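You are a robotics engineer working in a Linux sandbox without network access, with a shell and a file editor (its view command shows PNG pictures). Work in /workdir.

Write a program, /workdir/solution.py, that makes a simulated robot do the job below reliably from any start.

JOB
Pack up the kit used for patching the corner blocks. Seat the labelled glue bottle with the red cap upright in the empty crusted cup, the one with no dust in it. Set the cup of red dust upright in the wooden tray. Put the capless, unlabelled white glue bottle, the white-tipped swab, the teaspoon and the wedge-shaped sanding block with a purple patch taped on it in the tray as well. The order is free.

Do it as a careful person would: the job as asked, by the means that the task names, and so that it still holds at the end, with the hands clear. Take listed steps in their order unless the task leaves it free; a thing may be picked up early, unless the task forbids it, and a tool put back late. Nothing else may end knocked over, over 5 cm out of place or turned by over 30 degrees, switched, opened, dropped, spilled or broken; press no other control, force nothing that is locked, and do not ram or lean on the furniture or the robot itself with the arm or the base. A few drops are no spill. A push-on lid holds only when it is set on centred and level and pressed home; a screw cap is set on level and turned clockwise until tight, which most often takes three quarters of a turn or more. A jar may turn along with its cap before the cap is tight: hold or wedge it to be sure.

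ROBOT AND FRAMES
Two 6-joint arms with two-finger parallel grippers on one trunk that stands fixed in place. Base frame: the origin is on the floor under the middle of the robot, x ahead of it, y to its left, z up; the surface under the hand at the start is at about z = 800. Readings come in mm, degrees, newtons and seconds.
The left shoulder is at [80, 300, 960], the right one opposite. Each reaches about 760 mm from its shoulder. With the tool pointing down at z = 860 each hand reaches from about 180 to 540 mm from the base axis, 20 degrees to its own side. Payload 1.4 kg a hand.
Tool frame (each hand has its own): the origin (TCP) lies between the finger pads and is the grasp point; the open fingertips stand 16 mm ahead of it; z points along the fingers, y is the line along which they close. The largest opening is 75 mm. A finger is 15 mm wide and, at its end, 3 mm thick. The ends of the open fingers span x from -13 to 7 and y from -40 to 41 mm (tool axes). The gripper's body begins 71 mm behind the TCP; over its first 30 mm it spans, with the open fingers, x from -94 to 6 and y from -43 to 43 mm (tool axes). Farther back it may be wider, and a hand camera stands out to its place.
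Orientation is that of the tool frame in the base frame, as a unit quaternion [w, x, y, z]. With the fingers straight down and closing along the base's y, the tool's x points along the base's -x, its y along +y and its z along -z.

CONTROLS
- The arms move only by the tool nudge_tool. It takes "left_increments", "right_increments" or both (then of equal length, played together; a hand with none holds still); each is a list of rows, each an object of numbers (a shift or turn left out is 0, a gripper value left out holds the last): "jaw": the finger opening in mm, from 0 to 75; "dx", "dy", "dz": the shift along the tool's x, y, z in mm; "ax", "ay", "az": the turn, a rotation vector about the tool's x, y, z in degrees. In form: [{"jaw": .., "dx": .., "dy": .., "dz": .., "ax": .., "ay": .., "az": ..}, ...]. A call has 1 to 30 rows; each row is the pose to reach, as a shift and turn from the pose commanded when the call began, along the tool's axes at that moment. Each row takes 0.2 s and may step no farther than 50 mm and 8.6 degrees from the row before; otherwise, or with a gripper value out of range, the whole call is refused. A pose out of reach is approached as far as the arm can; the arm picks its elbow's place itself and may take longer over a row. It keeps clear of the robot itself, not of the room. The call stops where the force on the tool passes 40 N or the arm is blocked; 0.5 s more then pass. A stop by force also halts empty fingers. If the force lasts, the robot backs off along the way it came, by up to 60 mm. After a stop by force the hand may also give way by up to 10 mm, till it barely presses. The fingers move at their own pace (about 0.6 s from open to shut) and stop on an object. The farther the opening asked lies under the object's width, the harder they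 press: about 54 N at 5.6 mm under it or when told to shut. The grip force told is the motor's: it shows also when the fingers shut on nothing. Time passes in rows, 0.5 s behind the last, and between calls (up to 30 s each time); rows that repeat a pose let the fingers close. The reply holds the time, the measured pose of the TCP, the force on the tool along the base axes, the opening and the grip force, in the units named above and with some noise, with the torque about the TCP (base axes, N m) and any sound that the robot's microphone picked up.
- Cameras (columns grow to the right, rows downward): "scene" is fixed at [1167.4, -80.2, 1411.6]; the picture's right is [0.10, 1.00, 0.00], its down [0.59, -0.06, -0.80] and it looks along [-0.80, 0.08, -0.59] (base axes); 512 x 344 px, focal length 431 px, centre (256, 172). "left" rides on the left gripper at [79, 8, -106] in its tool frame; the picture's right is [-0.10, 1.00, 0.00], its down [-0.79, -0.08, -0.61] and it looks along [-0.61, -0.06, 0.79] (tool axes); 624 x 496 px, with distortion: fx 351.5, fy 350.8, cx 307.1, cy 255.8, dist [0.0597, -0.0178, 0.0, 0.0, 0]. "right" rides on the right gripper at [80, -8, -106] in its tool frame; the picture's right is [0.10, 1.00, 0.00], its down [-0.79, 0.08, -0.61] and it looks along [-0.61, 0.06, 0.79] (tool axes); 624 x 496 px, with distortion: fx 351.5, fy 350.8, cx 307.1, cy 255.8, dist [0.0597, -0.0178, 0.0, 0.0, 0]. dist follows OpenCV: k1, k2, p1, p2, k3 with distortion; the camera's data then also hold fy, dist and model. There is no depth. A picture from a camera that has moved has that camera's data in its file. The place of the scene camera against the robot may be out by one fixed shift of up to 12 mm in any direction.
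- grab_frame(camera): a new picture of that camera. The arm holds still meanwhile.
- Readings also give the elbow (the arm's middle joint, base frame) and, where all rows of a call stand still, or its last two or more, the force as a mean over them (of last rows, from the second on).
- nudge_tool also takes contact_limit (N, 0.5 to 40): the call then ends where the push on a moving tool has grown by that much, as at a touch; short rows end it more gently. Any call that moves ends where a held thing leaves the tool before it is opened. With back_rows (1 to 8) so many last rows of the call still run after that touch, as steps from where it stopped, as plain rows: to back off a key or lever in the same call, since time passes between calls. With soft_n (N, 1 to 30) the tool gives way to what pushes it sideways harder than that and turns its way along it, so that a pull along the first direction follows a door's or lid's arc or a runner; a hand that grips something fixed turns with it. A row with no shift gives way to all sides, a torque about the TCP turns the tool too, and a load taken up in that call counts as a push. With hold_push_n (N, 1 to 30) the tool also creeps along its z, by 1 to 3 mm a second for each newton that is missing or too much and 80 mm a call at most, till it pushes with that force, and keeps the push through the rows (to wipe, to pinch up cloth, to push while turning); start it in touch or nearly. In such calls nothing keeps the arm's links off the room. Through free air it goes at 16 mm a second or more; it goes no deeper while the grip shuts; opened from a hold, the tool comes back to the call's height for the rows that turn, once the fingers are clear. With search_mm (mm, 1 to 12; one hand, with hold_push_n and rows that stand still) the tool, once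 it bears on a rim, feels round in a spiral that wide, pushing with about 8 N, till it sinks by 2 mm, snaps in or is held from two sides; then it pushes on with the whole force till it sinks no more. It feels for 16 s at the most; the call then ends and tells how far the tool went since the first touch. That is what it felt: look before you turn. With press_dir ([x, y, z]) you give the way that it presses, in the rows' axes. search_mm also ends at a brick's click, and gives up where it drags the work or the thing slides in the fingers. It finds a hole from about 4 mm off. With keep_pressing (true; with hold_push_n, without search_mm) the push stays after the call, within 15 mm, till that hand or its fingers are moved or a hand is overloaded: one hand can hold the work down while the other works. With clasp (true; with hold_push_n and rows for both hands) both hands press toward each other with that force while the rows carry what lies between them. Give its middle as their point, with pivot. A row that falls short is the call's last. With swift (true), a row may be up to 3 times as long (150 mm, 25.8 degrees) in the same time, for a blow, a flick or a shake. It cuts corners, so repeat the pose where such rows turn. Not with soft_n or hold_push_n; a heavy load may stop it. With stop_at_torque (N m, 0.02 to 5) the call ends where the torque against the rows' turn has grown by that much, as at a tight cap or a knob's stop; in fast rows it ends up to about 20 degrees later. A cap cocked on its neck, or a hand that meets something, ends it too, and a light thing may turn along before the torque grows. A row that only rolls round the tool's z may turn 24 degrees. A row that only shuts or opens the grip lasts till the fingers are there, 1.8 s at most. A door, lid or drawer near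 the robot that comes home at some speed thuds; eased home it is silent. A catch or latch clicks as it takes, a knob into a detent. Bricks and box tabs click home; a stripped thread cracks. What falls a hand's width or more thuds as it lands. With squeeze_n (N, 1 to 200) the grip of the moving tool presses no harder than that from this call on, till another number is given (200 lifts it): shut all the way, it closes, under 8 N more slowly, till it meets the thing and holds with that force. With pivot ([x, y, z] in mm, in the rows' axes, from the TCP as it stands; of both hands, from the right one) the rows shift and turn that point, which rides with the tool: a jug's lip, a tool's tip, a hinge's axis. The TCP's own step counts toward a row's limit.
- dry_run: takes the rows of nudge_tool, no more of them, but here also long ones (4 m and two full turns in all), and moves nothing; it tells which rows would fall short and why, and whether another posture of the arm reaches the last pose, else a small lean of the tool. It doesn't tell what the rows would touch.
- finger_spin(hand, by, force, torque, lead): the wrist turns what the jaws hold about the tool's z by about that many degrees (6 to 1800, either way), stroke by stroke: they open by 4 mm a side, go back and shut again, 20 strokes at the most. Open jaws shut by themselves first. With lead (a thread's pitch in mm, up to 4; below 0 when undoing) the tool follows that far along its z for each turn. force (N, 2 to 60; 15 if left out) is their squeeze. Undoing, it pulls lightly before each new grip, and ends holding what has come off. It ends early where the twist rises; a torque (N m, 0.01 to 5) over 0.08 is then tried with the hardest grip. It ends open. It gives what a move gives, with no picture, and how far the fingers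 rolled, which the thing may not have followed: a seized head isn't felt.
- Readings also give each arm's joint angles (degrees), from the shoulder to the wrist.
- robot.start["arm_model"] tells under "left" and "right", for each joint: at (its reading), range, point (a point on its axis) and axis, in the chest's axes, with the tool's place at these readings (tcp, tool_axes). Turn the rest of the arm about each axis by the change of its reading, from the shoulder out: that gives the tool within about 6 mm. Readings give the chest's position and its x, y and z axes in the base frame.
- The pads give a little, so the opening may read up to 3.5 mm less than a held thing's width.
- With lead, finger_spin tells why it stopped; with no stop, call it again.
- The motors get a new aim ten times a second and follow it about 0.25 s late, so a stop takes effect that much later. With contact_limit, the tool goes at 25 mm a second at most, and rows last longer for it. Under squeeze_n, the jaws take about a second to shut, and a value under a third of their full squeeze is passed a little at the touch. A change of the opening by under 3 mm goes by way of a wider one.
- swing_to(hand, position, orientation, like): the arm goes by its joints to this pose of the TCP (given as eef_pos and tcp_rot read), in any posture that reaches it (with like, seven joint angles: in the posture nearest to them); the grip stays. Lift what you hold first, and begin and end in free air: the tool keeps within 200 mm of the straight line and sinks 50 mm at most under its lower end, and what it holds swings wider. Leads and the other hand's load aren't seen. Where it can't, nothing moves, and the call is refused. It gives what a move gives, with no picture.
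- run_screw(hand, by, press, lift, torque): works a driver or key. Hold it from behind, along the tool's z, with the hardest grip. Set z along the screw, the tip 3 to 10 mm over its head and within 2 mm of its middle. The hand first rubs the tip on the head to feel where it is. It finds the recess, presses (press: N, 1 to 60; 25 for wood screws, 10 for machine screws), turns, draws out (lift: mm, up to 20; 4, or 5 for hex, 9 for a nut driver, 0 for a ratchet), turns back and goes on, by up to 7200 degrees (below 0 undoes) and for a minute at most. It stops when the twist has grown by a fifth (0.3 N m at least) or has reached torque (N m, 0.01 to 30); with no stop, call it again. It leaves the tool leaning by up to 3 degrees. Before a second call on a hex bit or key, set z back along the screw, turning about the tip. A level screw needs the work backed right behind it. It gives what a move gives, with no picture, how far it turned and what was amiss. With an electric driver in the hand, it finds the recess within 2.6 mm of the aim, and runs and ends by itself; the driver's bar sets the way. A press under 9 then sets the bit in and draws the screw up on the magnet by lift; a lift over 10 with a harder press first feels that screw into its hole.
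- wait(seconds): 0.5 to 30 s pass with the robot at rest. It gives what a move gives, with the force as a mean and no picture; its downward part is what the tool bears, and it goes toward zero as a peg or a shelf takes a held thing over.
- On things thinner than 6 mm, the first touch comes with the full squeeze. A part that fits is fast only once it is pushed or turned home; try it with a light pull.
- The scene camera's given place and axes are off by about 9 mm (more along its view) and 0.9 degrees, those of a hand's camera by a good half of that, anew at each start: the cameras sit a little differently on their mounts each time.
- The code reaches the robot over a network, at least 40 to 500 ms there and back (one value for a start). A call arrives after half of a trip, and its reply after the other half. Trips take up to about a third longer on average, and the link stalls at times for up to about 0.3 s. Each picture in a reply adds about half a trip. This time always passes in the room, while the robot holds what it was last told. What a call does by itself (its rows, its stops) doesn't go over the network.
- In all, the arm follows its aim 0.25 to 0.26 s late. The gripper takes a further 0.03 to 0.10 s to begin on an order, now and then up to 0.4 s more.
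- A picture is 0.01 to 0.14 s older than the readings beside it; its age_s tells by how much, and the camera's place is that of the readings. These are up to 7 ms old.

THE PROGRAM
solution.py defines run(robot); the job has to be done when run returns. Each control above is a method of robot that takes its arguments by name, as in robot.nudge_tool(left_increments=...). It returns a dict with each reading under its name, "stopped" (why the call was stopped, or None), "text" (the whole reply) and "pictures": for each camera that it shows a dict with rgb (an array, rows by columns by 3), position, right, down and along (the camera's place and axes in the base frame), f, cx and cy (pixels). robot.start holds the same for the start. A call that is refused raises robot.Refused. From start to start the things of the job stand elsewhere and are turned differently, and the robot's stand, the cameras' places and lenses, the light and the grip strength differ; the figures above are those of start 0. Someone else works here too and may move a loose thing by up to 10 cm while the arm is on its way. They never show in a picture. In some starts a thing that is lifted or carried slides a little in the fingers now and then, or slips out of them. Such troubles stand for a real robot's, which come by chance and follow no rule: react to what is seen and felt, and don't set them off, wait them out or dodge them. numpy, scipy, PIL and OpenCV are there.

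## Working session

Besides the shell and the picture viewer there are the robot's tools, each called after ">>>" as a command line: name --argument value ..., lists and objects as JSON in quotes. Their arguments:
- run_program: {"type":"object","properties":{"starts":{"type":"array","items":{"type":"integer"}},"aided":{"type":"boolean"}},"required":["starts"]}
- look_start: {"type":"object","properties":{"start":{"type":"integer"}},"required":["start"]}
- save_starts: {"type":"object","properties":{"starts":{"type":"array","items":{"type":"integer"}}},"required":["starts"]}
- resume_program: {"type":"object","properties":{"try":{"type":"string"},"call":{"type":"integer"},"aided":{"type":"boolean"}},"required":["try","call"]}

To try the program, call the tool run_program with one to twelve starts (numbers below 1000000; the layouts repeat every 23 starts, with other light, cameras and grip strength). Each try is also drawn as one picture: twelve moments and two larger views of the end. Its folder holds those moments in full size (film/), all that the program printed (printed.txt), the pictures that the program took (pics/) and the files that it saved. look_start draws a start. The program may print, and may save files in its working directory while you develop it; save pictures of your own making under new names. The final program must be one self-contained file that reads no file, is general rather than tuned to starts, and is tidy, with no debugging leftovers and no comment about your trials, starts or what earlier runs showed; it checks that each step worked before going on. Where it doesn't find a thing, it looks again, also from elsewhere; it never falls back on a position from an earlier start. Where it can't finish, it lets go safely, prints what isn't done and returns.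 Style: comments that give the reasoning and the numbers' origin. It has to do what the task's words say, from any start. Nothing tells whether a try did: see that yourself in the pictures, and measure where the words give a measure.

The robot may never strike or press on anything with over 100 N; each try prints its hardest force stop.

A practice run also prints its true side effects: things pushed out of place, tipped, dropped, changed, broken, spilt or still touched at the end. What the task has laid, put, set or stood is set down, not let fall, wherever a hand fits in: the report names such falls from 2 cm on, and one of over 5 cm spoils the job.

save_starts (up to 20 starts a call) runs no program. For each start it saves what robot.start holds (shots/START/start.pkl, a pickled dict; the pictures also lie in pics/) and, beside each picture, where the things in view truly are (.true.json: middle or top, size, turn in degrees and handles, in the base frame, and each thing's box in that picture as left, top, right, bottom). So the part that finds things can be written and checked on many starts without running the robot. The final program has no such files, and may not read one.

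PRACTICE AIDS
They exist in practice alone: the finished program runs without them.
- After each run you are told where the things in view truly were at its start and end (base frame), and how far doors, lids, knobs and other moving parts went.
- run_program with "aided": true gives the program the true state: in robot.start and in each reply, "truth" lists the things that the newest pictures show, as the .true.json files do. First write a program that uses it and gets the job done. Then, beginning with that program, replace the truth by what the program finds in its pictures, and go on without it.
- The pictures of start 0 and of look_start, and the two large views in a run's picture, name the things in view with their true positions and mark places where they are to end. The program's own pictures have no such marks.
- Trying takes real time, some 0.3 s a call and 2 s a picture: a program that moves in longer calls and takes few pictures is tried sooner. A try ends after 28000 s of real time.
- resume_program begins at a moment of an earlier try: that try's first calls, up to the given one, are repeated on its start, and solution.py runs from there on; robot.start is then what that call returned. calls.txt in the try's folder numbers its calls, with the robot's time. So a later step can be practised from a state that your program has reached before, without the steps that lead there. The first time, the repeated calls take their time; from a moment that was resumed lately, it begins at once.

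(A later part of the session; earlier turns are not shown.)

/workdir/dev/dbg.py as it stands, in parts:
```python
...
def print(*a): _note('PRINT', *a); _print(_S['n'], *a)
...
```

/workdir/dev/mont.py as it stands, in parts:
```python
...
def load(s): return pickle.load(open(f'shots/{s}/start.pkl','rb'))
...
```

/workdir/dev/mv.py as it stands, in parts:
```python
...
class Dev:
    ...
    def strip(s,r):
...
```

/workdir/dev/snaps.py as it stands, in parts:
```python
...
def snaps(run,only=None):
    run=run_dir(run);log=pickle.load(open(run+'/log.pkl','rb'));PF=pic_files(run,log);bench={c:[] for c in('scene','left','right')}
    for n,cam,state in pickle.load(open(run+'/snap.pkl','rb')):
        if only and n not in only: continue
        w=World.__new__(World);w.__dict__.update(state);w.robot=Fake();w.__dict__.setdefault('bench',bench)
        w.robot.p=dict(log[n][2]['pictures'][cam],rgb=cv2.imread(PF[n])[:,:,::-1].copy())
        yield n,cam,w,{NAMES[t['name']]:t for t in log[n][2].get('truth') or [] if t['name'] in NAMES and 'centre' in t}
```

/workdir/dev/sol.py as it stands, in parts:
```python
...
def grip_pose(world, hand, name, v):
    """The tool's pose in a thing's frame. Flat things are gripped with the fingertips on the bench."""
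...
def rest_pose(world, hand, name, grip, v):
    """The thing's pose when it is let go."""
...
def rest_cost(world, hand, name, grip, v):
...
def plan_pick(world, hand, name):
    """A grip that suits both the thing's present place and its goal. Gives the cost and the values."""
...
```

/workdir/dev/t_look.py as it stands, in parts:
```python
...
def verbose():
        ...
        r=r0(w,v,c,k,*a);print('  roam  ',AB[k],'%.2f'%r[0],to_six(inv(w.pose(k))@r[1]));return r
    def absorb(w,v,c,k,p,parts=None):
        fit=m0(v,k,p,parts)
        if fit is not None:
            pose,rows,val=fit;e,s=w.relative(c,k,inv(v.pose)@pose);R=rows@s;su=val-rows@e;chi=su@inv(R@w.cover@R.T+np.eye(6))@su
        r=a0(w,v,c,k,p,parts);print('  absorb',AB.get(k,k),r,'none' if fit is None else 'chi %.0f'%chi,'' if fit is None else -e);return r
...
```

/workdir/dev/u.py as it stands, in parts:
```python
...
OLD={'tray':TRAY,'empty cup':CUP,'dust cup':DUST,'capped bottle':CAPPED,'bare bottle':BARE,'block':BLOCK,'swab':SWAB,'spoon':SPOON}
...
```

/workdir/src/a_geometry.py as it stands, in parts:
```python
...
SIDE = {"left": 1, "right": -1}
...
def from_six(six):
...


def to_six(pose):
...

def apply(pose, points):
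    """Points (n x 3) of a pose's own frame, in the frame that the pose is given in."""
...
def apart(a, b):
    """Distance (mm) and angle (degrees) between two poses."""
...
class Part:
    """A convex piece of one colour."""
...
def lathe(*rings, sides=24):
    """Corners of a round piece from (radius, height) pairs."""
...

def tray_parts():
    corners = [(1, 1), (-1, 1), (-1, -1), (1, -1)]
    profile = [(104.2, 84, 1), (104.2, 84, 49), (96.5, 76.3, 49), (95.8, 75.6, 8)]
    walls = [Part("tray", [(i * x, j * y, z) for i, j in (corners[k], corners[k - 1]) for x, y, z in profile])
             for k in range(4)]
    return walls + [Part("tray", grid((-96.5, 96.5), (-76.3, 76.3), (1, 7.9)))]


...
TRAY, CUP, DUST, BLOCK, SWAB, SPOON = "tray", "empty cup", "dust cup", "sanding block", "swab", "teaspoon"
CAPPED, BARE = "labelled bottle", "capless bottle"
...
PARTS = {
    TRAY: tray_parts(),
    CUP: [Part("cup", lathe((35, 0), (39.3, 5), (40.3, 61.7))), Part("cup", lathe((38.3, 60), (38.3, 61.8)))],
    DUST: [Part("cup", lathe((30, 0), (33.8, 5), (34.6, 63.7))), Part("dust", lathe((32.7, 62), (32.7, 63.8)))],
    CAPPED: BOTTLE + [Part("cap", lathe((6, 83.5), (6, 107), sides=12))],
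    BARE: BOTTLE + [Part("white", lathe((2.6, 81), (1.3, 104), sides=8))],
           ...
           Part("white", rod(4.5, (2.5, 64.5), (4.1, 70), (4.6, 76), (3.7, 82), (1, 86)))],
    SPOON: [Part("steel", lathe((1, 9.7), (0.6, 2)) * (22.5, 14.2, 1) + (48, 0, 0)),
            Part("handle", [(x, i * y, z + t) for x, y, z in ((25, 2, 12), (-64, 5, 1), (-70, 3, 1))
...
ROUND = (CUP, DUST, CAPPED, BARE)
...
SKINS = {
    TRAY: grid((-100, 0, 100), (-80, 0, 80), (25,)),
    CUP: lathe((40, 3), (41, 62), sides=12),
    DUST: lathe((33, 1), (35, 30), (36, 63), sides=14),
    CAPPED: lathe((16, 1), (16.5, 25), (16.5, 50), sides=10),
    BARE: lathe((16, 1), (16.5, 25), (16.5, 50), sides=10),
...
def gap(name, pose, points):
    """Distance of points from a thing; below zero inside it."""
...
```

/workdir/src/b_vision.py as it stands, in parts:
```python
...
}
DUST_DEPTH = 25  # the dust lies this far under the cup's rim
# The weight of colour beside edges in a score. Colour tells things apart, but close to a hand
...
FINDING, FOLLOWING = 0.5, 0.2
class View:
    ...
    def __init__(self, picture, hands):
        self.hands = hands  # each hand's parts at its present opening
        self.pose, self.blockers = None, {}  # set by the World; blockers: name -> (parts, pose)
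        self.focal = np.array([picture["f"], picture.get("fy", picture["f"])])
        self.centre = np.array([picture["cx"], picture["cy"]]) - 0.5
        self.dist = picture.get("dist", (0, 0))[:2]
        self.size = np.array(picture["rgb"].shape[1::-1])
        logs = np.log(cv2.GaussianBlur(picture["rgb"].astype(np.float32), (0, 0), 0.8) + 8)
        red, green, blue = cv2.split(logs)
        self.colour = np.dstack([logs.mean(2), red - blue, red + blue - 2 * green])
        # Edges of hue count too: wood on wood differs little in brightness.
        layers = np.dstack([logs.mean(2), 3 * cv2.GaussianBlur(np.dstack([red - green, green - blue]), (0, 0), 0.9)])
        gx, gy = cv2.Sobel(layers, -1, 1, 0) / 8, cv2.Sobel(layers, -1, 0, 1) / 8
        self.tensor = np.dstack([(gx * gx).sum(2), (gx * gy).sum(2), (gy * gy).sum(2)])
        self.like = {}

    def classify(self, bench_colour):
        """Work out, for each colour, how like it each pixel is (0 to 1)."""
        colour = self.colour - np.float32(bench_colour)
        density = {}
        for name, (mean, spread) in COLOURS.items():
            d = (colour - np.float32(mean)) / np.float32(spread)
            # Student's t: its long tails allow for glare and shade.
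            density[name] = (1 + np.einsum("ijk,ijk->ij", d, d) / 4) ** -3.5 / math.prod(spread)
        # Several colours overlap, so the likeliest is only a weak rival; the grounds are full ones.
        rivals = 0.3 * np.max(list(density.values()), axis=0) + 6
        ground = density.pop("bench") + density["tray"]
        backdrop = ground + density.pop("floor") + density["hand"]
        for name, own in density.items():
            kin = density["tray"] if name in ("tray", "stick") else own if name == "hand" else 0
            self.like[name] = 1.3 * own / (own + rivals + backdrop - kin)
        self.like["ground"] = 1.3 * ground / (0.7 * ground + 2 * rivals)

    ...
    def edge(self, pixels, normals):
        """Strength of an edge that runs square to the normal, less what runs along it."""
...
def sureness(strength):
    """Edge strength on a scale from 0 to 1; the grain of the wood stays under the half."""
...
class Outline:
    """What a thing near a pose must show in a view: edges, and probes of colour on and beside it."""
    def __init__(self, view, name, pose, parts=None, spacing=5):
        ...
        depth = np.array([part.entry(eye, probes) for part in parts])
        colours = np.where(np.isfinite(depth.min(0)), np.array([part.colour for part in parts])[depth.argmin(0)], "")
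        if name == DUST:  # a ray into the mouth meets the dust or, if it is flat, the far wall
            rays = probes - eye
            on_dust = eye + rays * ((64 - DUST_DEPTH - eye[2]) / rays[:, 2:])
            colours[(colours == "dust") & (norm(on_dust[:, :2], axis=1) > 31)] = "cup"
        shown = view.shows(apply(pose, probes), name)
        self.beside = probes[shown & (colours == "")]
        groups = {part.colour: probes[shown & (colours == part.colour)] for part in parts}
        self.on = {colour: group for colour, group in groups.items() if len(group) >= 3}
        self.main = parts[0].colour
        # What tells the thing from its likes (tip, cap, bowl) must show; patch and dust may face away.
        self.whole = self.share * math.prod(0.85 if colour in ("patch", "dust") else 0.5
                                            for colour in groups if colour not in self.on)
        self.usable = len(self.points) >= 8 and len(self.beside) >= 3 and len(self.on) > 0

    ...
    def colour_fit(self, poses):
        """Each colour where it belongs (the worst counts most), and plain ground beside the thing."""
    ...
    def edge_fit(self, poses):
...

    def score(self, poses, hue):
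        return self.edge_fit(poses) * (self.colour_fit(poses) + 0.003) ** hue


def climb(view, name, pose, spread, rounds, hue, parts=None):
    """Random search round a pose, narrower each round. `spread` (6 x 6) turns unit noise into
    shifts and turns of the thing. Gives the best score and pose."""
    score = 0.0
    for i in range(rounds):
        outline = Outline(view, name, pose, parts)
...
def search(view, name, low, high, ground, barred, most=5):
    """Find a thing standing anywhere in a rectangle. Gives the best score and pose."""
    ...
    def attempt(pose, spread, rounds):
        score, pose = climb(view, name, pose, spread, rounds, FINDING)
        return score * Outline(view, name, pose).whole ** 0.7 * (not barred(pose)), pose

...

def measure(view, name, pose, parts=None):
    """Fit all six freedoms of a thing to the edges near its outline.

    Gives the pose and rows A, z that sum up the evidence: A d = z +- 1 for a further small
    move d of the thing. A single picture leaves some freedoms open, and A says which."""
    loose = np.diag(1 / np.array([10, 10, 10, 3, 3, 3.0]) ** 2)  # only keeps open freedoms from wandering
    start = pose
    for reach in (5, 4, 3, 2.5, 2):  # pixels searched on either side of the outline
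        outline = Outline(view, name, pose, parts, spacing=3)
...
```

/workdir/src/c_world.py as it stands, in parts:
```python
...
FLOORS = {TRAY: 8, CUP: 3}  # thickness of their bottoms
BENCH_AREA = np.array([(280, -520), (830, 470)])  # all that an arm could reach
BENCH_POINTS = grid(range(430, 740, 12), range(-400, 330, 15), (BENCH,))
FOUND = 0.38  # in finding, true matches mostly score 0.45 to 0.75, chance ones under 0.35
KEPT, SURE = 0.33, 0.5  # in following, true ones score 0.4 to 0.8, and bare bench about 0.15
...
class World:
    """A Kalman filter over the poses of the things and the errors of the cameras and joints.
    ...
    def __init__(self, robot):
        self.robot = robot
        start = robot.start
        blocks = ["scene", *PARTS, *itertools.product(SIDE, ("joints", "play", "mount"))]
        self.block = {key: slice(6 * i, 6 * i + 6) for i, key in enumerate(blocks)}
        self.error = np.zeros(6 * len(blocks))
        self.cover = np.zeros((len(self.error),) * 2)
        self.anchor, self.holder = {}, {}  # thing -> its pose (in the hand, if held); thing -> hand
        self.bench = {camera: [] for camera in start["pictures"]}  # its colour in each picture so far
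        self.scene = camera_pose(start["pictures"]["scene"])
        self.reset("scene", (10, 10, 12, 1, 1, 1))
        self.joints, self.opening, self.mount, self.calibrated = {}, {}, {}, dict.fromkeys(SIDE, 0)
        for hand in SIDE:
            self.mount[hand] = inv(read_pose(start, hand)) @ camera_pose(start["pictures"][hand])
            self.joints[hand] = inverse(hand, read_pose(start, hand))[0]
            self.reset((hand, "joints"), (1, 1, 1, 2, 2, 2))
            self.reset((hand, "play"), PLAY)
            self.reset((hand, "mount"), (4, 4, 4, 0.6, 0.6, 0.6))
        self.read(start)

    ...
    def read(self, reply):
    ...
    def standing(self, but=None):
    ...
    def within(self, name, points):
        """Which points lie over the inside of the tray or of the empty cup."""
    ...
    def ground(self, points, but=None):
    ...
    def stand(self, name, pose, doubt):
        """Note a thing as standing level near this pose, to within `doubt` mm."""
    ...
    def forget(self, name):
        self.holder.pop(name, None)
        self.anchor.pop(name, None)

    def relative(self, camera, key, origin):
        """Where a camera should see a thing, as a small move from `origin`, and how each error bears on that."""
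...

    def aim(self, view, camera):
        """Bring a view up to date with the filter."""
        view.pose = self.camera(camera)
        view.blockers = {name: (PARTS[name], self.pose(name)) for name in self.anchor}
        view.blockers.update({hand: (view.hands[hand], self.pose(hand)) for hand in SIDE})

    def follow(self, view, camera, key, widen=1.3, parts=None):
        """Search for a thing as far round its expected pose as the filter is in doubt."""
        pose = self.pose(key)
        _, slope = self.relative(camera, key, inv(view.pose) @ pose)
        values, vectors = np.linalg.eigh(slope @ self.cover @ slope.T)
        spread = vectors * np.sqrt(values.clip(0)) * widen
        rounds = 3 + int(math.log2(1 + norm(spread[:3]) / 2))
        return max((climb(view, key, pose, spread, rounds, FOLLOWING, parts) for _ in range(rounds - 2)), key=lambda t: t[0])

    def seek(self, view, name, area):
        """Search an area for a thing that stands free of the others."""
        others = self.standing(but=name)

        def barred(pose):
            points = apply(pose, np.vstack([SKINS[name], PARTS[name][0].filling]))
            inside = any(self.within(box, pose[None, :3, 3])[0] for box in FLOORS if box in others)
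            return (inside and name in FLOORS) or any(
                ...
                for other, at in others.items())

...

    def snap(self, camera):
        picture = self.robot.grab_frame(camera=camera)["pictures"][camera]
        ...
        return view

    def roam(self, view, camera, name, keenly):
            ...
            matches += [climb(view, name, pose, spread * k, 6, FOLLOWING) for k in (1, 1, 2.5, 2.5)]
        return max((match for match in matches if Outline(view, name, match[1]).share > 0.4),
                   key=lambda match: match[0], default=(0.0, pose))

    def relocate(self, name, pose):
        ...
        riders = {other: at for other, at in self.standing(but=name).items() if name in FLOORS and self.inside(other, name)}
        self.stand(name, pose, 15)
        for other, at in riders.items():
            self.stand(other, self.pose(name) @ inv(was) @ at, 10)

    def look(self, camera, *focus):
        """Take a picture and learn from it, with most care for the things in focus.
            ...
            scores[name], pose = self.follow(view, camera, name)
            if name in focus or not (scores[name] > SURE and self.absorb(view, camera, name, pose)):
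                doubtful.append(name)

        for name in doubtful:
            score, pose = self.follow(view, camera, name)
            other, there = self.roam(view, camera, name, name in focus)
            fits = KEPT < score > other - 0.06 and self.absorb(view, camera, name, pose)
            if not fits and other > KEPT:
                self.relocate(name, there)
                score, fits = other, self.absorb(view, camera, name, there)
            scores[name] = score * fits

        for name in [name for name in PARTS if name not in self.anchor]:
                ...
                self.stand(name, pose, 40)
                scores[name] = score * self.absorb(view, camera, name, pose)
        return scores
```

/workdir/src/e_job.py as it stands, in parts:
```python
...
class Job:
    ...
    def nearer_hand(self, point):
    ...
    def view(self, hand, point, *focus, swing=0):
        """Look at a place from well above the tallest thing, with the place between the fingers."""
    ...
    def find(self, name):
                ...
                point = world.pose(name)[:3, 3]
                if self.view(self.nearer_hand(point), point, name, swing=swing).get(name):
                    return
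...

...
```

View /workdir/view/s.png

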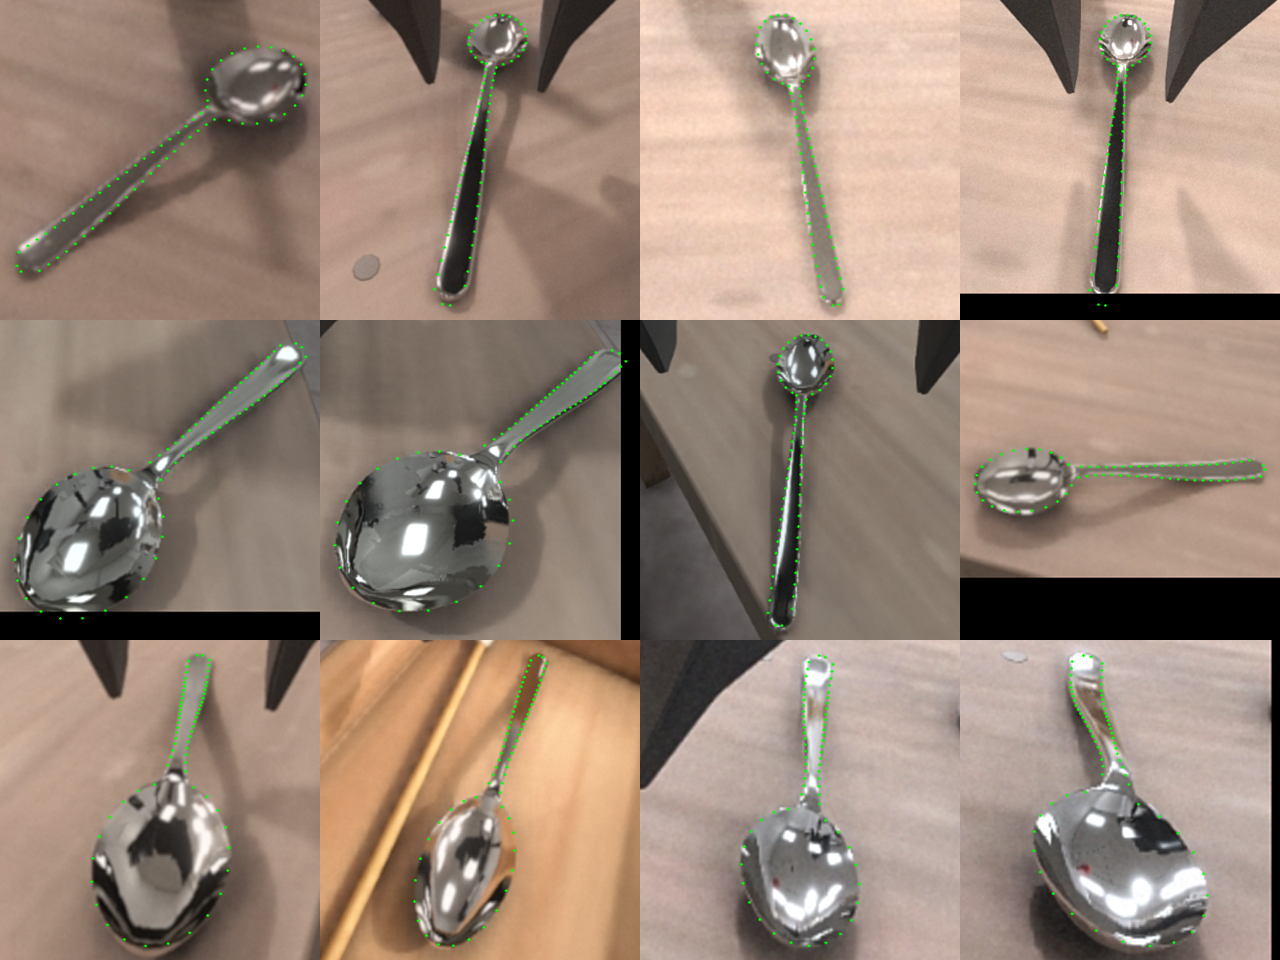

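```bash
cd /workdir && python3 - <<'E'
p='src/a_geometry.py';s=open(p).read()
old=s[s.index('    SPOON: [Part("steel", lathe'):s.index('}\nROUND')]
s=s.replace(old,'''    SPOON: [Part("steel", lathe((1, 9.9), (0.6, 2)) * (22.9, 13.9, 1) + (48, 0, 0)),
            strip("handle", (25, 1.5, 12.5), (-50, 4.1, 0)), strip("handle", (-49, 4.1, 0), (-66, 4.1, 1.5), (-69, 2, 1.7))],
''')
s=s.replace('''def tray_parts():''','''def strip(colour, *stations):
    """A piece of sheet from (x, half its width, height)."""
    return Part(colour, [(x, side * y, z + t) for x, y, z in stations for side in (1, -1) for t in (0, 1)])


def tray_parts():''')
open(p,'w').write(s)

p='src/b_vision.py';s=open(p).read()
s=s.replace('''        self.like = {}
''','''        self.glare = np.clip(cv2.blur(picture["rgb"].max(2).astype(np.float32), (3, 3)) - 240, 0, 12) / 12
        self.like = {}
''')
s=s.replace('''        self.like["ground"] = 1.3''','''        for name, chance in (("block", 0.7), ("white", 0.7), ("patch", 0.3), ("stick", 0.3)):
            self.like[name] = np.maximum(self.like[name], chance * self.glare)  # burnt out, pale things lose their hue
        self.like["ground"] = 1.3''')
s=s.replace('''        groups = {part.colour''','''        groups = {part.colour''')
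s=s.replace('''    def score(self, poses, hue):
        return self.edge_fit(poses) * (self.colour_fit(poses) + 0.003) ** hue
''','''    def score(self, poses, hue):
        return self.edge_fit(poses) * (self.colour_fit(poses) + 0.003) ** hue


def likeness(view, name, pose):
    """How surely a picture shows this very thing at a pose."""
    outline = Outline(view, name, pose)
    return outline.score(pose, FINDING) * outline.whole ** 0.7 if outline.usable else 0.0
''')
s=s.replace('''        score, pose = climb(view, name, pose, spread, rounds, FINDING)
        return score * Outline(view, name, pose).whole ** 0.7 * (not barred(pose)), pose''','''        pose = climb(view, name, pose, spread, rounds, FINDING)[1]
        return likeness(view, name, pose) * (not barred(pose)), pose''')
i=s.index('def measure(')
s=s[:i]+'''def measure(view, name, pose, doubt, parts=None):
    """Fit all six freedoms of a thing to the edges near its outline.

    Gives the pose and rows A, z that sum up the evidence: A d = z +- 1 for a further small
    move d of the thing. A single picture leaves some freedoms open, and A says which;
    `doubt` (a covariance) only keeps those from wandering during the fit."""
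    start, restraint = pose, inv(doubt)
    for reach in (5, 4, 3, 2.5, 2):  # pixels searched on either side of the outline
        outline = Outline(view, name, pose, parts, spacing=3)
        if not outline.usable:
            return None
        pixels, normals = outline.normals(pose)
        offsets = np.arange(-reach, reach + 0.1, 0.25)
        across = pixels[:, None] + offsets[:, None] * normals[:, None]
        sideways = normals[:, None, ::-1] * (1, -1)
        strength = np.mean([view.edge(across + k * sideways, normals[:, None]) for k in (-1.5, 0, 1.5)], axis=0)
        best = (strength * np.exp(-0.5 * (offsets / reach) ** 2)).argmax(1)
        found = offsets[best]
        # An edge is good to half a pixel and to the truth of the shape. Neighbours err alike,
        # so a whole outline counts as about 50 separate readings.
        depth = apply(inv(view.pose) @ pose, outline.points)[:, 2]
        noise = 0.5 ** 2 + (ROUGHNESS.get(name, 0.4) * view.focal[0] / depth) ** 2
        trust = sureness(strength[np.arange(len(best)), best]) ** 2 * (abs(found) < reach) / noise
        trust *= min(1, 50 * outline.share / len(best))
        moved = view.pixels(outline.points, pose @ from_six(0.05 * np.eye(6)))
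        slope = ((moved - pixels) * normals).sum(-1).T / 0.05
        step = np.zeros(6)
        for _ in range(4):
            weight = trust / (1 + ((found - slope @ step) / (reach / 3)) ** 2)
            information = slope.T @ (slope * weight[:, None])
            pull = slope.T @ (weight * found)
            step = np.linalg.solve(information + restraint, pull - restraint @ to_six(inv(start) @ pose))
        pose = pose @ from_six(step)
    # However many edges agree, a shape is true only to 1 % in size (and so in distance) and
    # to a degree or so; a long thing's turn is better known.
    sight = (inv(pose) @ view.pose)[:3, 3]
    floor = np.diag([0.3 ** 2 + (0.4 * outline.pixel) ** 2] * 3 + [(60 / np.ptp(outline.points, axis=0).max()) ** 2] * 3)
    floor[:3, :3] += np.outer(sight, sight) * 0.01 ** 2
    damp = inv(np.eye(6) + information @ floor)
    values, vectors = np.linalg.eigh(damp @ information)
    roots = np.sqrt(values.clip(1e-6))
    return pose, roots[:, None] * vectors.T, vectors.T @ damp @ (pull - information @ step) / roots
'''
s=s.replace('''DUST_DEPTH = 25 ''','''ROUGHNESS = {TRAY: 1.2, CUP: 0.8, DUST: 0.8, SPOON: 0.7}  # mm by which rounded or crusted edges stray from the shapes
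DUST_DEPTH = 25 ''')
open(p,'w').write(s)

p='src/c_world.py';s=open(p).read()
i=s.index('    def absorb(');j=s.index('    def aim(')
s=s[:i]+'''    def doubt(self, view, camera, key):
        """Covariance of where a camera should see a thing, in the thing's own axes."""
        _, slope = self.relative(camera, key, inv(view.pose) @ self.pose(key))
        return slope @ self.cover @ slope.T

    def absorb(self, view, camera, key, pose, parts=None):
        """Measure a thing closely and update the filter, unless that goes against all known so far."""
        fit = measure(view, key, pose, self.doubt(view, camera, key) + np.eye(6), parts)
        if fit is None:
            return False
        pose, rows, values = fit
        expected, slope = self.relative(camera, key, inv(view.pose) @ pose)
        rows, surprise = rows @ slope, values - rows @ expected
        spread = rows @ self.cover @ rows.T
        chi_square = surprise @ np.linalg.solve(spread + np.eye(6), surprise)
        if chi_square > 45:
            return False
        gain = self.cover @ rows.T @ inv(spread + np.eye(6) * max(1, chi_square / 6))  # odd readings count less
        self.error += gain @ surprise
        self.cover -= gain @ rows @ self.cover
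        self.aim(view, camera)
        return True

'''+s[j:]
s=s.replace('''        pose = self.pose(key)
        _, slope = self.relative(camera, key, inv(view.pose) @ pose)
        values, vectors = np.linalg.eigh(slope @ self.cover @ slope.T)
''','''        pose = self.pose(key)
        values, vectors = np.linalg.eigh(self.doubt(view, camera, key))
''')
i=s.index('    def seek(');j=s.index('    def snap(')
s=s[:i]+'''    def barred(self, view, name, pose):
        """Whether a match must be false, since the thing can't stand there."""
        others, place = self.standing(but=name), pose[:3, 3]
        if (place[:2] < BENCH_AREA[0]).any() or (place[:2] > BENCH_AREA[1]).any():
            return True
        if name in FLOORS and any(self.within(box, place[None])[0] for box in FLOORS if box in others):
            return True
        # The corner blocks heaped behind the kit have the sanding block's shape, but no patch.
        if name == BLOCK and TRAY in others and place[0] - others[TRAY][0, 3] > HEAP:
            return "patch" not in Outline(view, name, pose).on
        points = apply(pose, np.vstack([SKINS[name], PARTS[name][0].filling]))
        return any(gap(other, at, points).min() < -5 or (other in ROUND and other != CUP and norm(at[:3, 3] - place) < 25)
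                   for other, at in others.items())

    def seek(self, view, name, area):
        """Search an area for a thing that stands free of the others."""
        return search(view, name, *area, lambda points: self.ground(points, name), lambda pose: self.barred(view, name, pose))

'''+s[j:]
s=s.replace('''        return max((match for match in matches if Outline(view, name, match[1]).share > 0.4),
                   key=lambda match: match[0], default=(0.0, pose))''','''        matches = [(score, at) for score, at in matches if Outline(view, name, at).share > 0.4 and not self.barred(view, name, at)]
        return max(matches, key=lambda match: match[0], default=(0.0, pose))''')
s=s.replace('''        self.stand(name, pose, 15)
        for other''','''        self.stand(name, pose, 15)
        if apart(was, pose)[0] > 25:
            self.proven.discard(name)
        for other''')
s=s.replace('''            fits = KEPT < score > other - 0.06 and self.absorb(view, camera, name, pose)
            if not fits and other > KEPT:
                self.relocate(name, there)
                score, fits = other, self.absorb(view, camera, name, there)
            scores[name] = score * fits
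''','''            if not (score > max(KEPT, other - 0.06) and self.absorb(view, camera, name, pose)) and other > max(KEPT, score - 0.03):
                self.relocate(name, there)
                self.absorb(view, camera, name, there)
                score = other
            scores[name] = score * (score > KEPT)
''')
s=s.replace('''                scores[name] = score * self.absorb(view, camera, name, pose)
        return scores
''','''                self.absorb(view, camera, name, pose)
                scores[name] = score
        if camera in SIDE:
            self.proven.update(name for name in scores if scores[name] and likeness(view, name, self.pose(name)) > KEPT)
        return scores
''')
s=s.replace('''        self.bench = {''','''        self.proven = set()  # things that a hand's camera has told from their likes
        self.bench = {''')
s=s.replace('''        self.anchor.pop(name, None)
''','''        self.anchor.pop(name, None)
        self.proven.discard(name)
''')
s=s.replace('''BENCH_POINTS =''','''HEAP = 250  # the heap of corner blocks begins no nearer than this behind the tray's middle
BENCH_POINTS =''')
open(p,'w').write(s)

p='src/e_job.py';s=open(p).read()
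s=s.replace("if self.view(self.nearer_hand(point), point, name, swing=swing).get(name):","if self.view(self.nearer_hand(point), point, name, swing=swing).get(name) and name in world.proven:")
open(p,'w').write(s)
s=open('dev/t_look.py').read().replace("fit=m0(v,k,p,parts)","fit=m0(v,k,p,w.doubt(v,c,k)+np.eye(6),parts)");open('dev/t_look.py','w').write(s)
s=open('dev/snaps.py').read().replace("w.__dict__.setdefault('bench',bench)","w.__dict__.setdefault('bench',bench);w.__dict__.setdefault('proven',set())");open('dev/snaps.py','w').write(s)
E
python3 build.py; python3 dev/t_look.py 008_start5:33:S 008_start9:100:KT 008_start12:99:KT 008_start17:83:KT | grep -v follow
cat > dev/t_scene.py <<'E'
# first scene look on all saved starts, against the fitted true places
from u import *
AB={TRAY:'T',CUP:'C',DUST:'D',CAPPED:'L',BARE:'B',BLOCK:'K',SWAB:'W',SPOON:'S'}
class Fake:
    def grab_frame(s,camera): return s.start
def job(s):
    G={OLD[k]:v for k,v in pickle.load(open(f'shots/{s%23}/fit.pkl','rb'))[0].items()}
    r=Fake();r.start=pickle.load(open(f'shots/{s}/start.pkl','rb'));w=World(r);sc=w.look('scene');out=''
    d=np.median([w.pose(n)[:2,3]-G[n][:2,3] for n in sc if n in G],axis=0)
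    for n in PARTS:
        if n not in sc: out+=' miss '+AB[n]
        elif n in G and norm(w.pose(n)[:2,3]-G[n][:2,3]-d)>28: out+=' FALSE %s %.2f %s'%(AB[n],sc[n],w.pose(n)[:2,3].round())
    return '%d:%s'%(s,out) if out else '',[sc.get(n,np.nan) for n in PARTS],G[BLOCK][0,3]-G[TRAY][0,3]
if __name__=='__main__':
    from multiprocessing import Pool
    R=Pool(2).map(job,range(40));print('; '.join(r[0] for r in R if r[0]));print(np.nanpercentile([r[1] for r in R],[0,10,50],axis=0),max(r[2] for r in R))
E
time python3 dev/t_scene.py
```

```text
008_start5:33:S
  roam   S 0.58 [-3.42  0.91  0.    0.    0.    0.18]
  absorb S True chi 5 [-1.31  1.01 -2.18 -1.32 -1.15 -0.04]
{'S': 0.62}
008_start9:100:KT
  absorb C True chi 1 [-3.74  3.63  0.46 -0.41  0.63  1.37]
  absorb S True chi 1 [-16.4   -5.47  -1.85   0.05   0.59   0.46]
  roam   T 0.00 [ 0.  0.  0. -0. -0.  0.]
  absorb T True chi 3 [-1.76  1.28  1.2   0.56  0.42 -1.35]
  roam   K 0.72 [ 0.77 -0.39 -0.24 -0.48 -2.74 -0.15]
  absorb K True chi 1 [ 1.05 -0.12 -0.1   0.21 -2.67 -0.4 ]
{'T': 0.68, 'C': 0.59, 'K': 0.72, 'S': 0.68}
008_start12:99:KT
  absorb W True chi 1 [ 2.27 -1.48  0.56 -0.77  0.37  0.43]
  absorb S True chi 1 [-1.92  1.26  1.27  0.47  0.76  0.01]
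  roam   T 0.00 [-0. -0.  0. -0.  0. -0.]
  absorb T True chi 1 [-1.21 -0.43  1.31  0.21 -0.53  0.08]
  roam   K 0.72 [ 0.58 -0.06 -0.04 -0.07 -1.29 -0.07]
  absorb K True chi 0 [ 1.16  0.16  0.47  0.06 -0.97 -0.26]
{'T': 0.61, 'K': 0.73, 'W': 0.8, 'S': 0.66}
008_start17:83:KT
  absorb C True chi 12 [-4.58 -5.33  5.92 -1.05  0.    0.37]
  absorb L True chi 7 [-3.12 -2.93  0.65  1.45  0.05 -0.19]
  absorb W True chi 2 [-2.54  0.91  2.11 -0.23 -0.5  -0.23]
  absorb S True chi 1 [ 1.2  -0.23  0.76 -0.31  0.1  -0.62]
  roam   T 0.00 [-0. -0.  0.  0.  0.  0.]
  absorb T True chi 4 [-3.9  -0.99 -1.55  0.33  0.66 -0.43]
  roam   K 0.69 [-0.33 -1.18 -0.03 -1.38 -0.9   1.41]
  absorb K True chi 0 [-0.17  0.46  0.12  0.75 -0.36 -1.18]
{'T': 0.65, 'C': 0.52, 'L': 0.52, 'K': 0.69, 'W': 0.81, 'S': 0.65}
7: miss S; 12: miss T FALSE W 0.47 [532.   1.]; 15: miss B; 22: miss D miss S; 26: miss B; 31: miss W; 32: miss K; 35: miss W
[[0.43 0.51 0.51 0.49 0.45 0.45 0.47 0.39]
 [0.54 0.54 0.61 0.6  0.49 0.51 0.55 0.42]
 [0.61 0.58 0.67 0.67 0.63 0.62 0.65 0.49]] 188.0
real	1m59.148s
user	3m44.162s
sys	0m2.969s
```

```bash
cd /workdir && cat > dev/t_plan.py <<'E'
from u import *
AB={TRAY:'T',CUP:'C',DUST:'D',CAPPED:'L',BARE:'B',BLOCK:'K',SWAB:'W',SPOON:'S'};BA={v:k for k,v in AB.items()}
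class Fake: pass
def make(s):
    things=pickle.load(open(f'shots/{s}/fit.pkl','rb'))[0];things={OLD[k]:v for k,v in things.items()}
    r=Fake();r.start=pickle.load(open(f'shots/{s}/start.pkl','rb'));w=World(r)
    for n in PARTS:
        if n in things: w.stand(n,things[n],2)
    return w
def job(x):
    s,order,code=x;exec(code,vars(sol))
    w=make(s);out='%2d '%s;C=[]
    for k in order:
        n=BA[k];h='right' if k in 'WSL' else 'left'
        if n not in w.anchor: out+=AB[n]+' -- ';C.append(np.nan);continue
        c,v=plan_pick(w,h,n);g=grip_pose(w,h,n,v);P=rest_pose(w,h,n,g,v);rc=rest_cost(w,h,n,g,v)
        if k not in 'WSL': out+='%s %4.1f/%4.1f t%2.0f (%3.0f,%3.0f,%3.0f) | '%(AB[n],c,rc,v['tilt'],v['u'],v['v'],v['turn'])
        w.stand(n,P,2);C.append(c)
    return out,C
if __name__=='__main__':
    from multiprocessing import Pool
    order=sys.argv[1];code=sys.argv[2] if len(sys.argv)>2 else ''
    R=Pool(2).map(job,[(s,order,code) for s in range(23)]);print('\n'.join(r[0] for r in R if np.nanmax(r[1])>2.5));C=np.array([r[1] for r in R]);print(order,np.nanmedian(C,0),np.nanmax(C,0))
E
python3 dev/t_plan.py WSBKD "SLOTS.update({BARE:(48,-70,0),BLOCK:(30,-18,0),DUST:(32,54,0)})"
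python3 dev/t_plan.py WSKBD "SLOTS.update({BARE:(50,-72,0),BLOCK:(30,-18,0),DUST:(32,54,0)})"
python3 - <<'E'
import sys;sys.path.insert(0,'/workdir/dev')
from t_plan import *
for s in (0,2,15,18,14,13):
    w=make(s);print(s,{AB[n]:(w.pose(n)[:2,3].round().tolist(),round(np.degrees(np.arctan2(w.pose(n)[1,0],w.pose(n)[0,0])))) for n in (TRAY,DUST,BLOCK,BARE)},norm(w.pose(DUST)[:2,3]-(60,300)))
E
```

```text
 0 B  0.3/ 0.2 t41 ( 37,-58,-14) | K  1.4/ 0.7 t40 ( 11, -7, -1) | D  3.3/ 0.4 t61 ( 33, 57,-55) | 
 2 B  0.3/ 0.2 t43 ( 36,-58,-20) | K  2.6/ 1.6 t46 ( 28, 10,-79) | D  8.5/ 5.7 t53 (-29, 33, 38) | 
 3 B  0.2/ 0.1 t38 ( 45,-56, 29) | K  1.8/ 1.5 t31 ( 28,  6,-74) | D  7.7/ 6.3 t38 (-27, 56,-40) | 
 6 B  0.2/ 0.1 t43 ( 35,-61,-29) | K  1.6/ 1.4 t31 ( 27,  6,-75) | D  7.7/ 5.2 t50 (-34, 20, 26) | 
 7 B  0.1/ 0.1 t40 ( 36,-66,-44) | K  1.3/ 1.2 t30 ( 25, -1,-81) | D 10.5/ 8.5 t43 (-28,-37,  2) | 
 9 B  0.1/ 0.1 t38 ( 35,-65,-41) | K  1.7/ 1.2 t31 ( 24, -2,-78) | D 10.1/ 8.5 t29 (-26,-28, 67) | 
11 B  0.2/ 0.1 t40 ( 35,-64,-39) | K  1.5/ 1.4 t31 ( 30,  5,-72) | D  7.0/ 5.2 t51 (-37, 51, 45) | 
12 B  0.1/ 0.1 t37 ( 36,-67,-49) | K  1.5/ 1.3 t27 ( 30, -2,-78) | D  7.0/ 5.3 t48 (-30, 32, -2) | 
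14 B  0.1/ 0.1 t37 ( 46,-56, 25) | K  1.6/ 1.4 t27 ( 29,  6,-76) | D  6.8/ 5.7 t42 (-28, 27,-20) | 
15 B  0.5/ 0.2 t47 ( 35,-59,-20) | K  1.8/ 1.5 t43 ( 27, 11,-73) | D 10.8/ 6.8 t61 (-34, 59,  5) | 
16 B  0.2/ 0.2 t41 ( 34,-61,-28) | K  1.5/ 1.4 t33 ( 29,  8,-73) | D  8.0/ 5.9 t51 (-30, 27,  7) | 
17 B  0.1/ 0.1 t38 ( 35,-66,-38) | K  1.4/ 1.3 t30 ( 26, -0,-80) | D  7.4/ 6.1 t45 (-29, 36,  4) | 
18 B  0.5/ 0.3 t41 ( 35,-59,-15) | K  1.9/ 1.6 t43 ( 28, 10,-74) | D 15.7/ 6.5 t63 (-36, 45,-48) | 
20 B  0.2/ 0.1 t39 ( 35,-65,-46) | K  1.7/ 1.4 t30 ( 30,  4,-61) | D  7.7/ 6.0 t45 (-34, 57,  6) | 
21 B  0.1/ 0.1 t38 ( 34,-66,-45) | K  1.6/ 1.3 t23 ( 25, -3,-82) | D 10.0/ 8.0 t29 (-32,-25, -5) | 
22 B  0.2/ 0.1 t39 ( 36,-64,-42) | K  1.5/ 1.3 t31 ( 26,  2,-80) | D  7.2/ 5.7 t42 (-32, 41, 39) | 
WSBKD [0.16 0.42 0.17 1.56 7.21] [ 0.55  0.91  0.52  2.58 15.74]
 0 K  0.8/ 0.5 t38 ( 12,-21,  2) | B  0.3/ 0.2 t43 ( 37,-62,-30) | D  2.7/ 0.2 t61 ( 34, 46, -7) | 
 2 K  2.5/ 1.4 t47 ( 32,  4,-74) | B  0.4/ 0.3 t43 ( 39,-64,-30) | D 10.9/ 7.8 t61 (-18,-36, 35) | 
 3 K  1.5/ 1.3 t29 ( 33,-11,-65) | B  0.9/ 0.6 t38 ( 24,-71,-48) | D  4.7/ 3.1 t47 ( -9, 59,-49) | 
 6 K  1.4/ 1.3 t30 ( 32, -8,-59) | B  0.8/ 0.5 t43 ( 25,-71,-43) | D  4.9/ 3.5 t48 ( 37, 59,-25) | 
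11 K  1.4/ 1.3 t29 ( 35,-14,-76) | B  1.3/ 1.1 t41 ( 15,-72,-47) | D  5.1/ 3.3 t50 ( 16, 60,  1) | 
14 K  1.3/ 0.9 t30 ( 31,-27,-67) | B  2.6/ 1.9 t42 ( 10,-74,-53) | D  1.0/ 0.3 t47 ( 32, 53, -4) | 
15 K  1.8/ 1.6 t41 ( 32,  4,-75) | B  1.4/ 0.5 t45 ( 35,-65,-18) | D  8.7/ 4.8 t64 (-34, 25, 27) | 
17 K  1.5/ 1.2 t23 ( 30,-15,-75) | B  1.6/ 1.4 t39 ( 14,-72,-42) | D  3.7/ 2.5 t41 ( 39, 58,-56) | 
18 K  1.7/ 1.5 t44 ( 31,  7,-74) | B  0.7/ 0.3 t45 ( 35,-62,-23) | D 13.4/ 5.9 t61 (-28, 34, 23) | 
20 K  1.5/ 1.3 t27 ( 34, -7,-72) | B  0.6/ 0.5 t40 ( 37,-72,-57) | D  5.7/ 4.1 t41 (-31, 44,-24) | 
22 K  1.3/ 1.2 t31 ( 33, -9,-76) | B  0.9/ 0.7 t42 ( 42,-72,-46) | D  5.9/ 4.4 t45 (-18, 56,-34) | 
WSKBD [0.17 0.41 1.32 0.77 1.31] [ 0.56  0.9   2.47  2.55 13.45]
0 {'T': ([520.0, 20.0], -90), 'D': ([752.0, 88.0], -97), 'K': ([599.0, 236.0], 110), 'B': ([502.0, 193.0], -34)} 723.7458117322683
2 {'T': ([520.0, 20.0], -90), 'D': ([697.0, 46.0], -44), 'K': ([708.0, 164.0], -165), 'B': ([585.0, 259.0], -126)} 685.7732861522094
15 {'T': ([520.0, -30.0], -90), 'D': ([751.0, 85.0], -71), 'K': ([520.0, 259.0], -53), 'B': ([449.0, 107.0], 98)} 723.6753415724485
18 {'T': ([520.0, -30.0], -90), 'D': ([715.0, -16.0], 132), 'K': ([663.0, 156.0], -44), 'B': ([443.0, 193.0], -163)} 727.2420504893814
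14 {'T': ([470.0, 70.0], -90), 'D': ([612.0, 194.0], 166), 'K': ([620.0, 289.0], -8), 'B': ([430.0, 309.0], 2)} 562.0854027636725
13 {'T': ([520.0, 20.0], -90), 'D': ([680.0, 97.0], 78), 'K': ([555.0, 195.0], 50), 'B': ([530.0, 286.0], -98)} 652.3871549931068
```

```bash
cd /workdir && python3 dev/t_plan.py WSDKB "SLOTS.update({BARE:(52,62,0),BLOCK:(10,38,90),DUST:(33,-52,0)})"
python3 dev/t_plan.py WSDBK "SLOTS.update({BARE:(52,8,0),BLOCK:(14,48,90),DUST:(33,-54,0)})"
python3 dev/t_plan.py WSBDK "SLOTS.update({BARE:(50,-72,0),BLOCK:(30,68,0),DUST:(33,-10,0)})"
```

```text
 0 D  3.5/ 0.3 t62 ( 32,-45, 40) | K  2.9/ 2.1 t47 (  9, 18, 90) | B  0.2/ 0.2 t41 ( 37, 66,-55) | 
 2 D  4.4/ 2.3 t56 ( 36,-31, 24) | K  3.0/ 1.4 t48 ( 17, 45, 16) | B  0.9/ 0.6 t37 ( 53, 60, 25) | 
15 D  4.0/ 1.4 t60 ( 35,-42, 48) | K  1.2/ 0.5 t43 ( 21, 46,  6) | B  3.1/ 2.4 t41 ( 55, 54, 27) | 
18 D  5.4/ 1.8 t62 ( 34,-36, 30) | K  1.7/ 0.9 t43 ( 18, 46,  9) | B  1.9/ 1.5 t33 ( 55, 56, 24) | 
WSDKB [0.16 0.21 1.46 0.55 1.33] [0.56 0.59 5.35 3.02 3.08]
 0 D  3.8/ 0.4 t62 ( 31,-53, 44) | B  0.4/ 0.4 t37 ( 48, 29, 19) | K  5.9/ 5.0 t47 (-12, 17, 90) | 
 1 D  2.3/ 0.5 t50 ( 33,-43,  5) | B  0.7/ 0.6 t39 ( 48, 34, 23) | K  4.8/ 4.1 t42 (-21, 44,  6) | 
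 2 D  3.3/ 1.9 t54 ( 39,-51,-35) | B  0.4/ 0.4 t38 ( 49, 31, 21) | K  1.9/ 0.5 t46 (-14, 44,  2) | 
 4 D  1.9/ 0.4 t55 ( 28,-42, 53) | B  0.8/ 0.7 t37 ( 48, 37, 21) | K  5.1/ 3.7 t46 (-14, 14,-83) | 
 5 D  0.7/ 0.0 t45 ( 32,-51, 44) | B  0.5/ 0.4 t38 ( 48, 28, 22) | K  3.9/ 3.3 t34 (-22, 32,  5) | 
 8 D  0.7/ 0.0 t47 ( 31,-50, 41) | B  0.5/ 0.5 t38 ( 47, 28, 19) | K  6.5/ 3.5 t38 (-18, 18,  6) | 
 9 D  0.7/ 0.0 t46 ( 32,-51, 41) | B  0.5/ 0.4 t37 ( 48, 30, 24) | K  4.5/ 3.4 t40 (-19, 18,  7) | 
10 D  0.7/ 0.0 t45 ( 29,-49,-42) | B  0.6/ 0.5 t37 ( 48, 32, 22) | K  3.6/ 3.0 t30 (-21, 30,  4) | 
13 D  0.8/ 0.0 t46 ( 31,-49, 39) | B  0.5/ 0.5 t39 ( 48, 31, 18) | K  4.1/ 3.4 t34 (-22, 38,  3) | 
15 D  4.3/ 1.6 t61 ( 33,-47, 21) | B  0.7/ 0.5 t37 ( 49, 33, 22) | K  1.3/ 0.7 t35 (-15, 40,  1) | 
18 D  5.1/ 1.4 t63 ( 33,-48, 22) | B  0.6/ 0.5 t37 ( 48, 32, 20) | K  1.4/ 0.8 t44 (-16, 43, -1) | 
19 D  0.8/ 0.1 t46 ( 33,-50, 28) | B  0.7/ 0.5 t40 ( 47, 32, 23) | K  3.9/ 3.2 t38 (-17, 28,  7) | 
21 D  0.7/ 0.0 t41 ( 31,-51,-47) | B  0.5/ 0.4 t37 ( 48, 29, 22) | K  4.4/ 3.6 t32 (-23, 24,  2) | 
WSDBK [0.16 0.2  1.59 0.49 1.89] [0.57 0.59 5.11 0.79 6.53]
 0 B  0.5/ 0.4 t44 ( 40,-65,-32) | D  3.3/ 0.2 t61 ( 32, -3,-50) | K 10.0/ 8.4 t35 (-20, 44,-90) | 
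 1 B  0.4/ 0.3 t44 ( 37,-65,-36) | D  1.6/ 0.3 t49 ( 29, 12, 38) | K  4.9/ 3.4 t48 (-20, 60, 16) | 
 2 B  0.5/ 0.4 t46 ( 38,-65,-34) | D  1.2/ 0.2 t54 ( 28, 10,-47) | K  7.1/ 5.0 t45 (-24, 45,-90) | 
 3 B  0.2/ 0.2 t41 ( 37,-67,-45) | D  0.9/ 0.1 t42 ( 33,  4,-16) | K  4.5/ 3.3 t39 (-21, 45, 90) | 
 4 B  0.4/ 0.3 t43 ( 37,-66,-33) | D  1.5/ 0.2 t53 ( 30,  7,-64) | K 12.2/10.6 t18 (-46,-15,-90) | 
 5 B  0.2/ 0.1 t37 ( 36,-69,-45) | D  0.7/ 0.0 t46 ( 30, -6, 36) | K 11.8/ 9.3 t 1 (-49, 17, 90) | 
 6 B  0.3/ 0.2 t45 ( 38,-66,-38) | D  0.9/ 0.1 t46 ( 33,  5,-66) | K  4.9/ 3.3 t41 (-22, 48, 90) | 
 7 B  0.2/ 0.2 t41 ( 38,-67,-43) | D  0.9/ 0.1 t45 ( 32,  5, 32) | K  6.3/ 5.1 t38 (-24, 50,-89) | 
 8 B  0.2/ 0.2 t41 ( 36,-67,-44) | D  0.7/ 0.0 t46 ( 31, -2, 55) | K 15.2/11.6 t40 (-25, 45,-83) | 
 9 B  0.2/ 0.1 t39 ( 36,-68,-44) | D  0.7/ 0.0 t47 ( 32, -6, 49) | K 13.8/11.8 t26 (-49,-15,-80) | 
10 B  0.2/ 0.1 t38 ( 35,-68,-46) | D  0.7/ 0.0 t46 ( 31, -7, 30) | K  9.4/ 7.0 t15 ( 31, 69, -8) | 
11 B  0.2/ 0.2 t40 ( 36,-67,-44) | D  1.3/ 0.1 t47 ( 33,  4, 52) | K  5.0/ 3.6 t38 (-23, 46, 90) | 
12 B  0.2/ 0.2 t38 ( 35,-69,-55) | D  0.8/ 0.1 t46 ( 32,  3, 37) | K  6.7/ 5.2 t30 (-21, 49, 90) | 
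13 B  0.5/ 0.3 t45 ( 38,-64,-35) | D  0.9/ 0.1 t47 ( 30,  0, 52) | K 14.7/13.3 t21 (-47, -7,-79) | 
14 B  0.2/ 0.2 t40 ( 35,-68,-53) | D  0.8/ 0.1 t42 ( 33,  3, 42) | K  4.6/ 3.7 t42 (-20, 46, 88) | 
15 B  1.1/ 0.6 t46 ( 36,-67,-24) | D  2.6/ 0.2 t60 ( 29,  6,-60) | K  6.7/ 5.9 t41 (-25, 48,-90) | 
16 B  0.3/ 0.3 t44 ( 37,-66,-37) | D  1.4/ 0.2 t50 ( 30,  6,-14) | K  5.7/ 4.0 t44 (-24, 48,-90) | 
17 B  0.2/ 0.2 t39 ( 36,-68,-40) | D  0.8/ 0.1 t44 ( 33,  2, 35) | K  4.4/ 3.3 t39 (-23, 48,-90) | 
18 B  0.8/ 0.6 t48 ( 37,-65,-26) | D  3.8/ 0.4 t62 ( 28, 12,-25) | K  7.7/ 6.1 t47 (-26, 47,-90) | 
19 B  1.0/ 0.5 t45 ( 39,-65,-24) | D  0.8/ 0.1 t47 ( 31, -3, 24) | K 13.6/12.4 t35 ( 14, 59, 16) | 
20 B  0.2/ 0.2 t37 ( 37,-68,-50) | D  0.9/ 0.1 t44 ( 31,  4,-12) | K  5.6/ 4.8 t-4 (-22, 49, 90) | 
21 B  0.2/ 0.2 t36 ( 35,-68,-47) | D  0.7/ 0.0 t47 ( 31, -7,-59) | K 13.6/10.7 t19 (-47,-28, 90) | 
22 B  0.2/ 0.2 t39 ( 37,-67,-43) | D  0.9/ 0.1 t47 ( 32,  5,  0) | K  4.4/ 3.2 t41 (-23, 47,-90) | 
WSBDK [0.16 0.22 0.23 0.87 6.72] [ 0.55  0.73  1.15  3.8  15.2 ]
```

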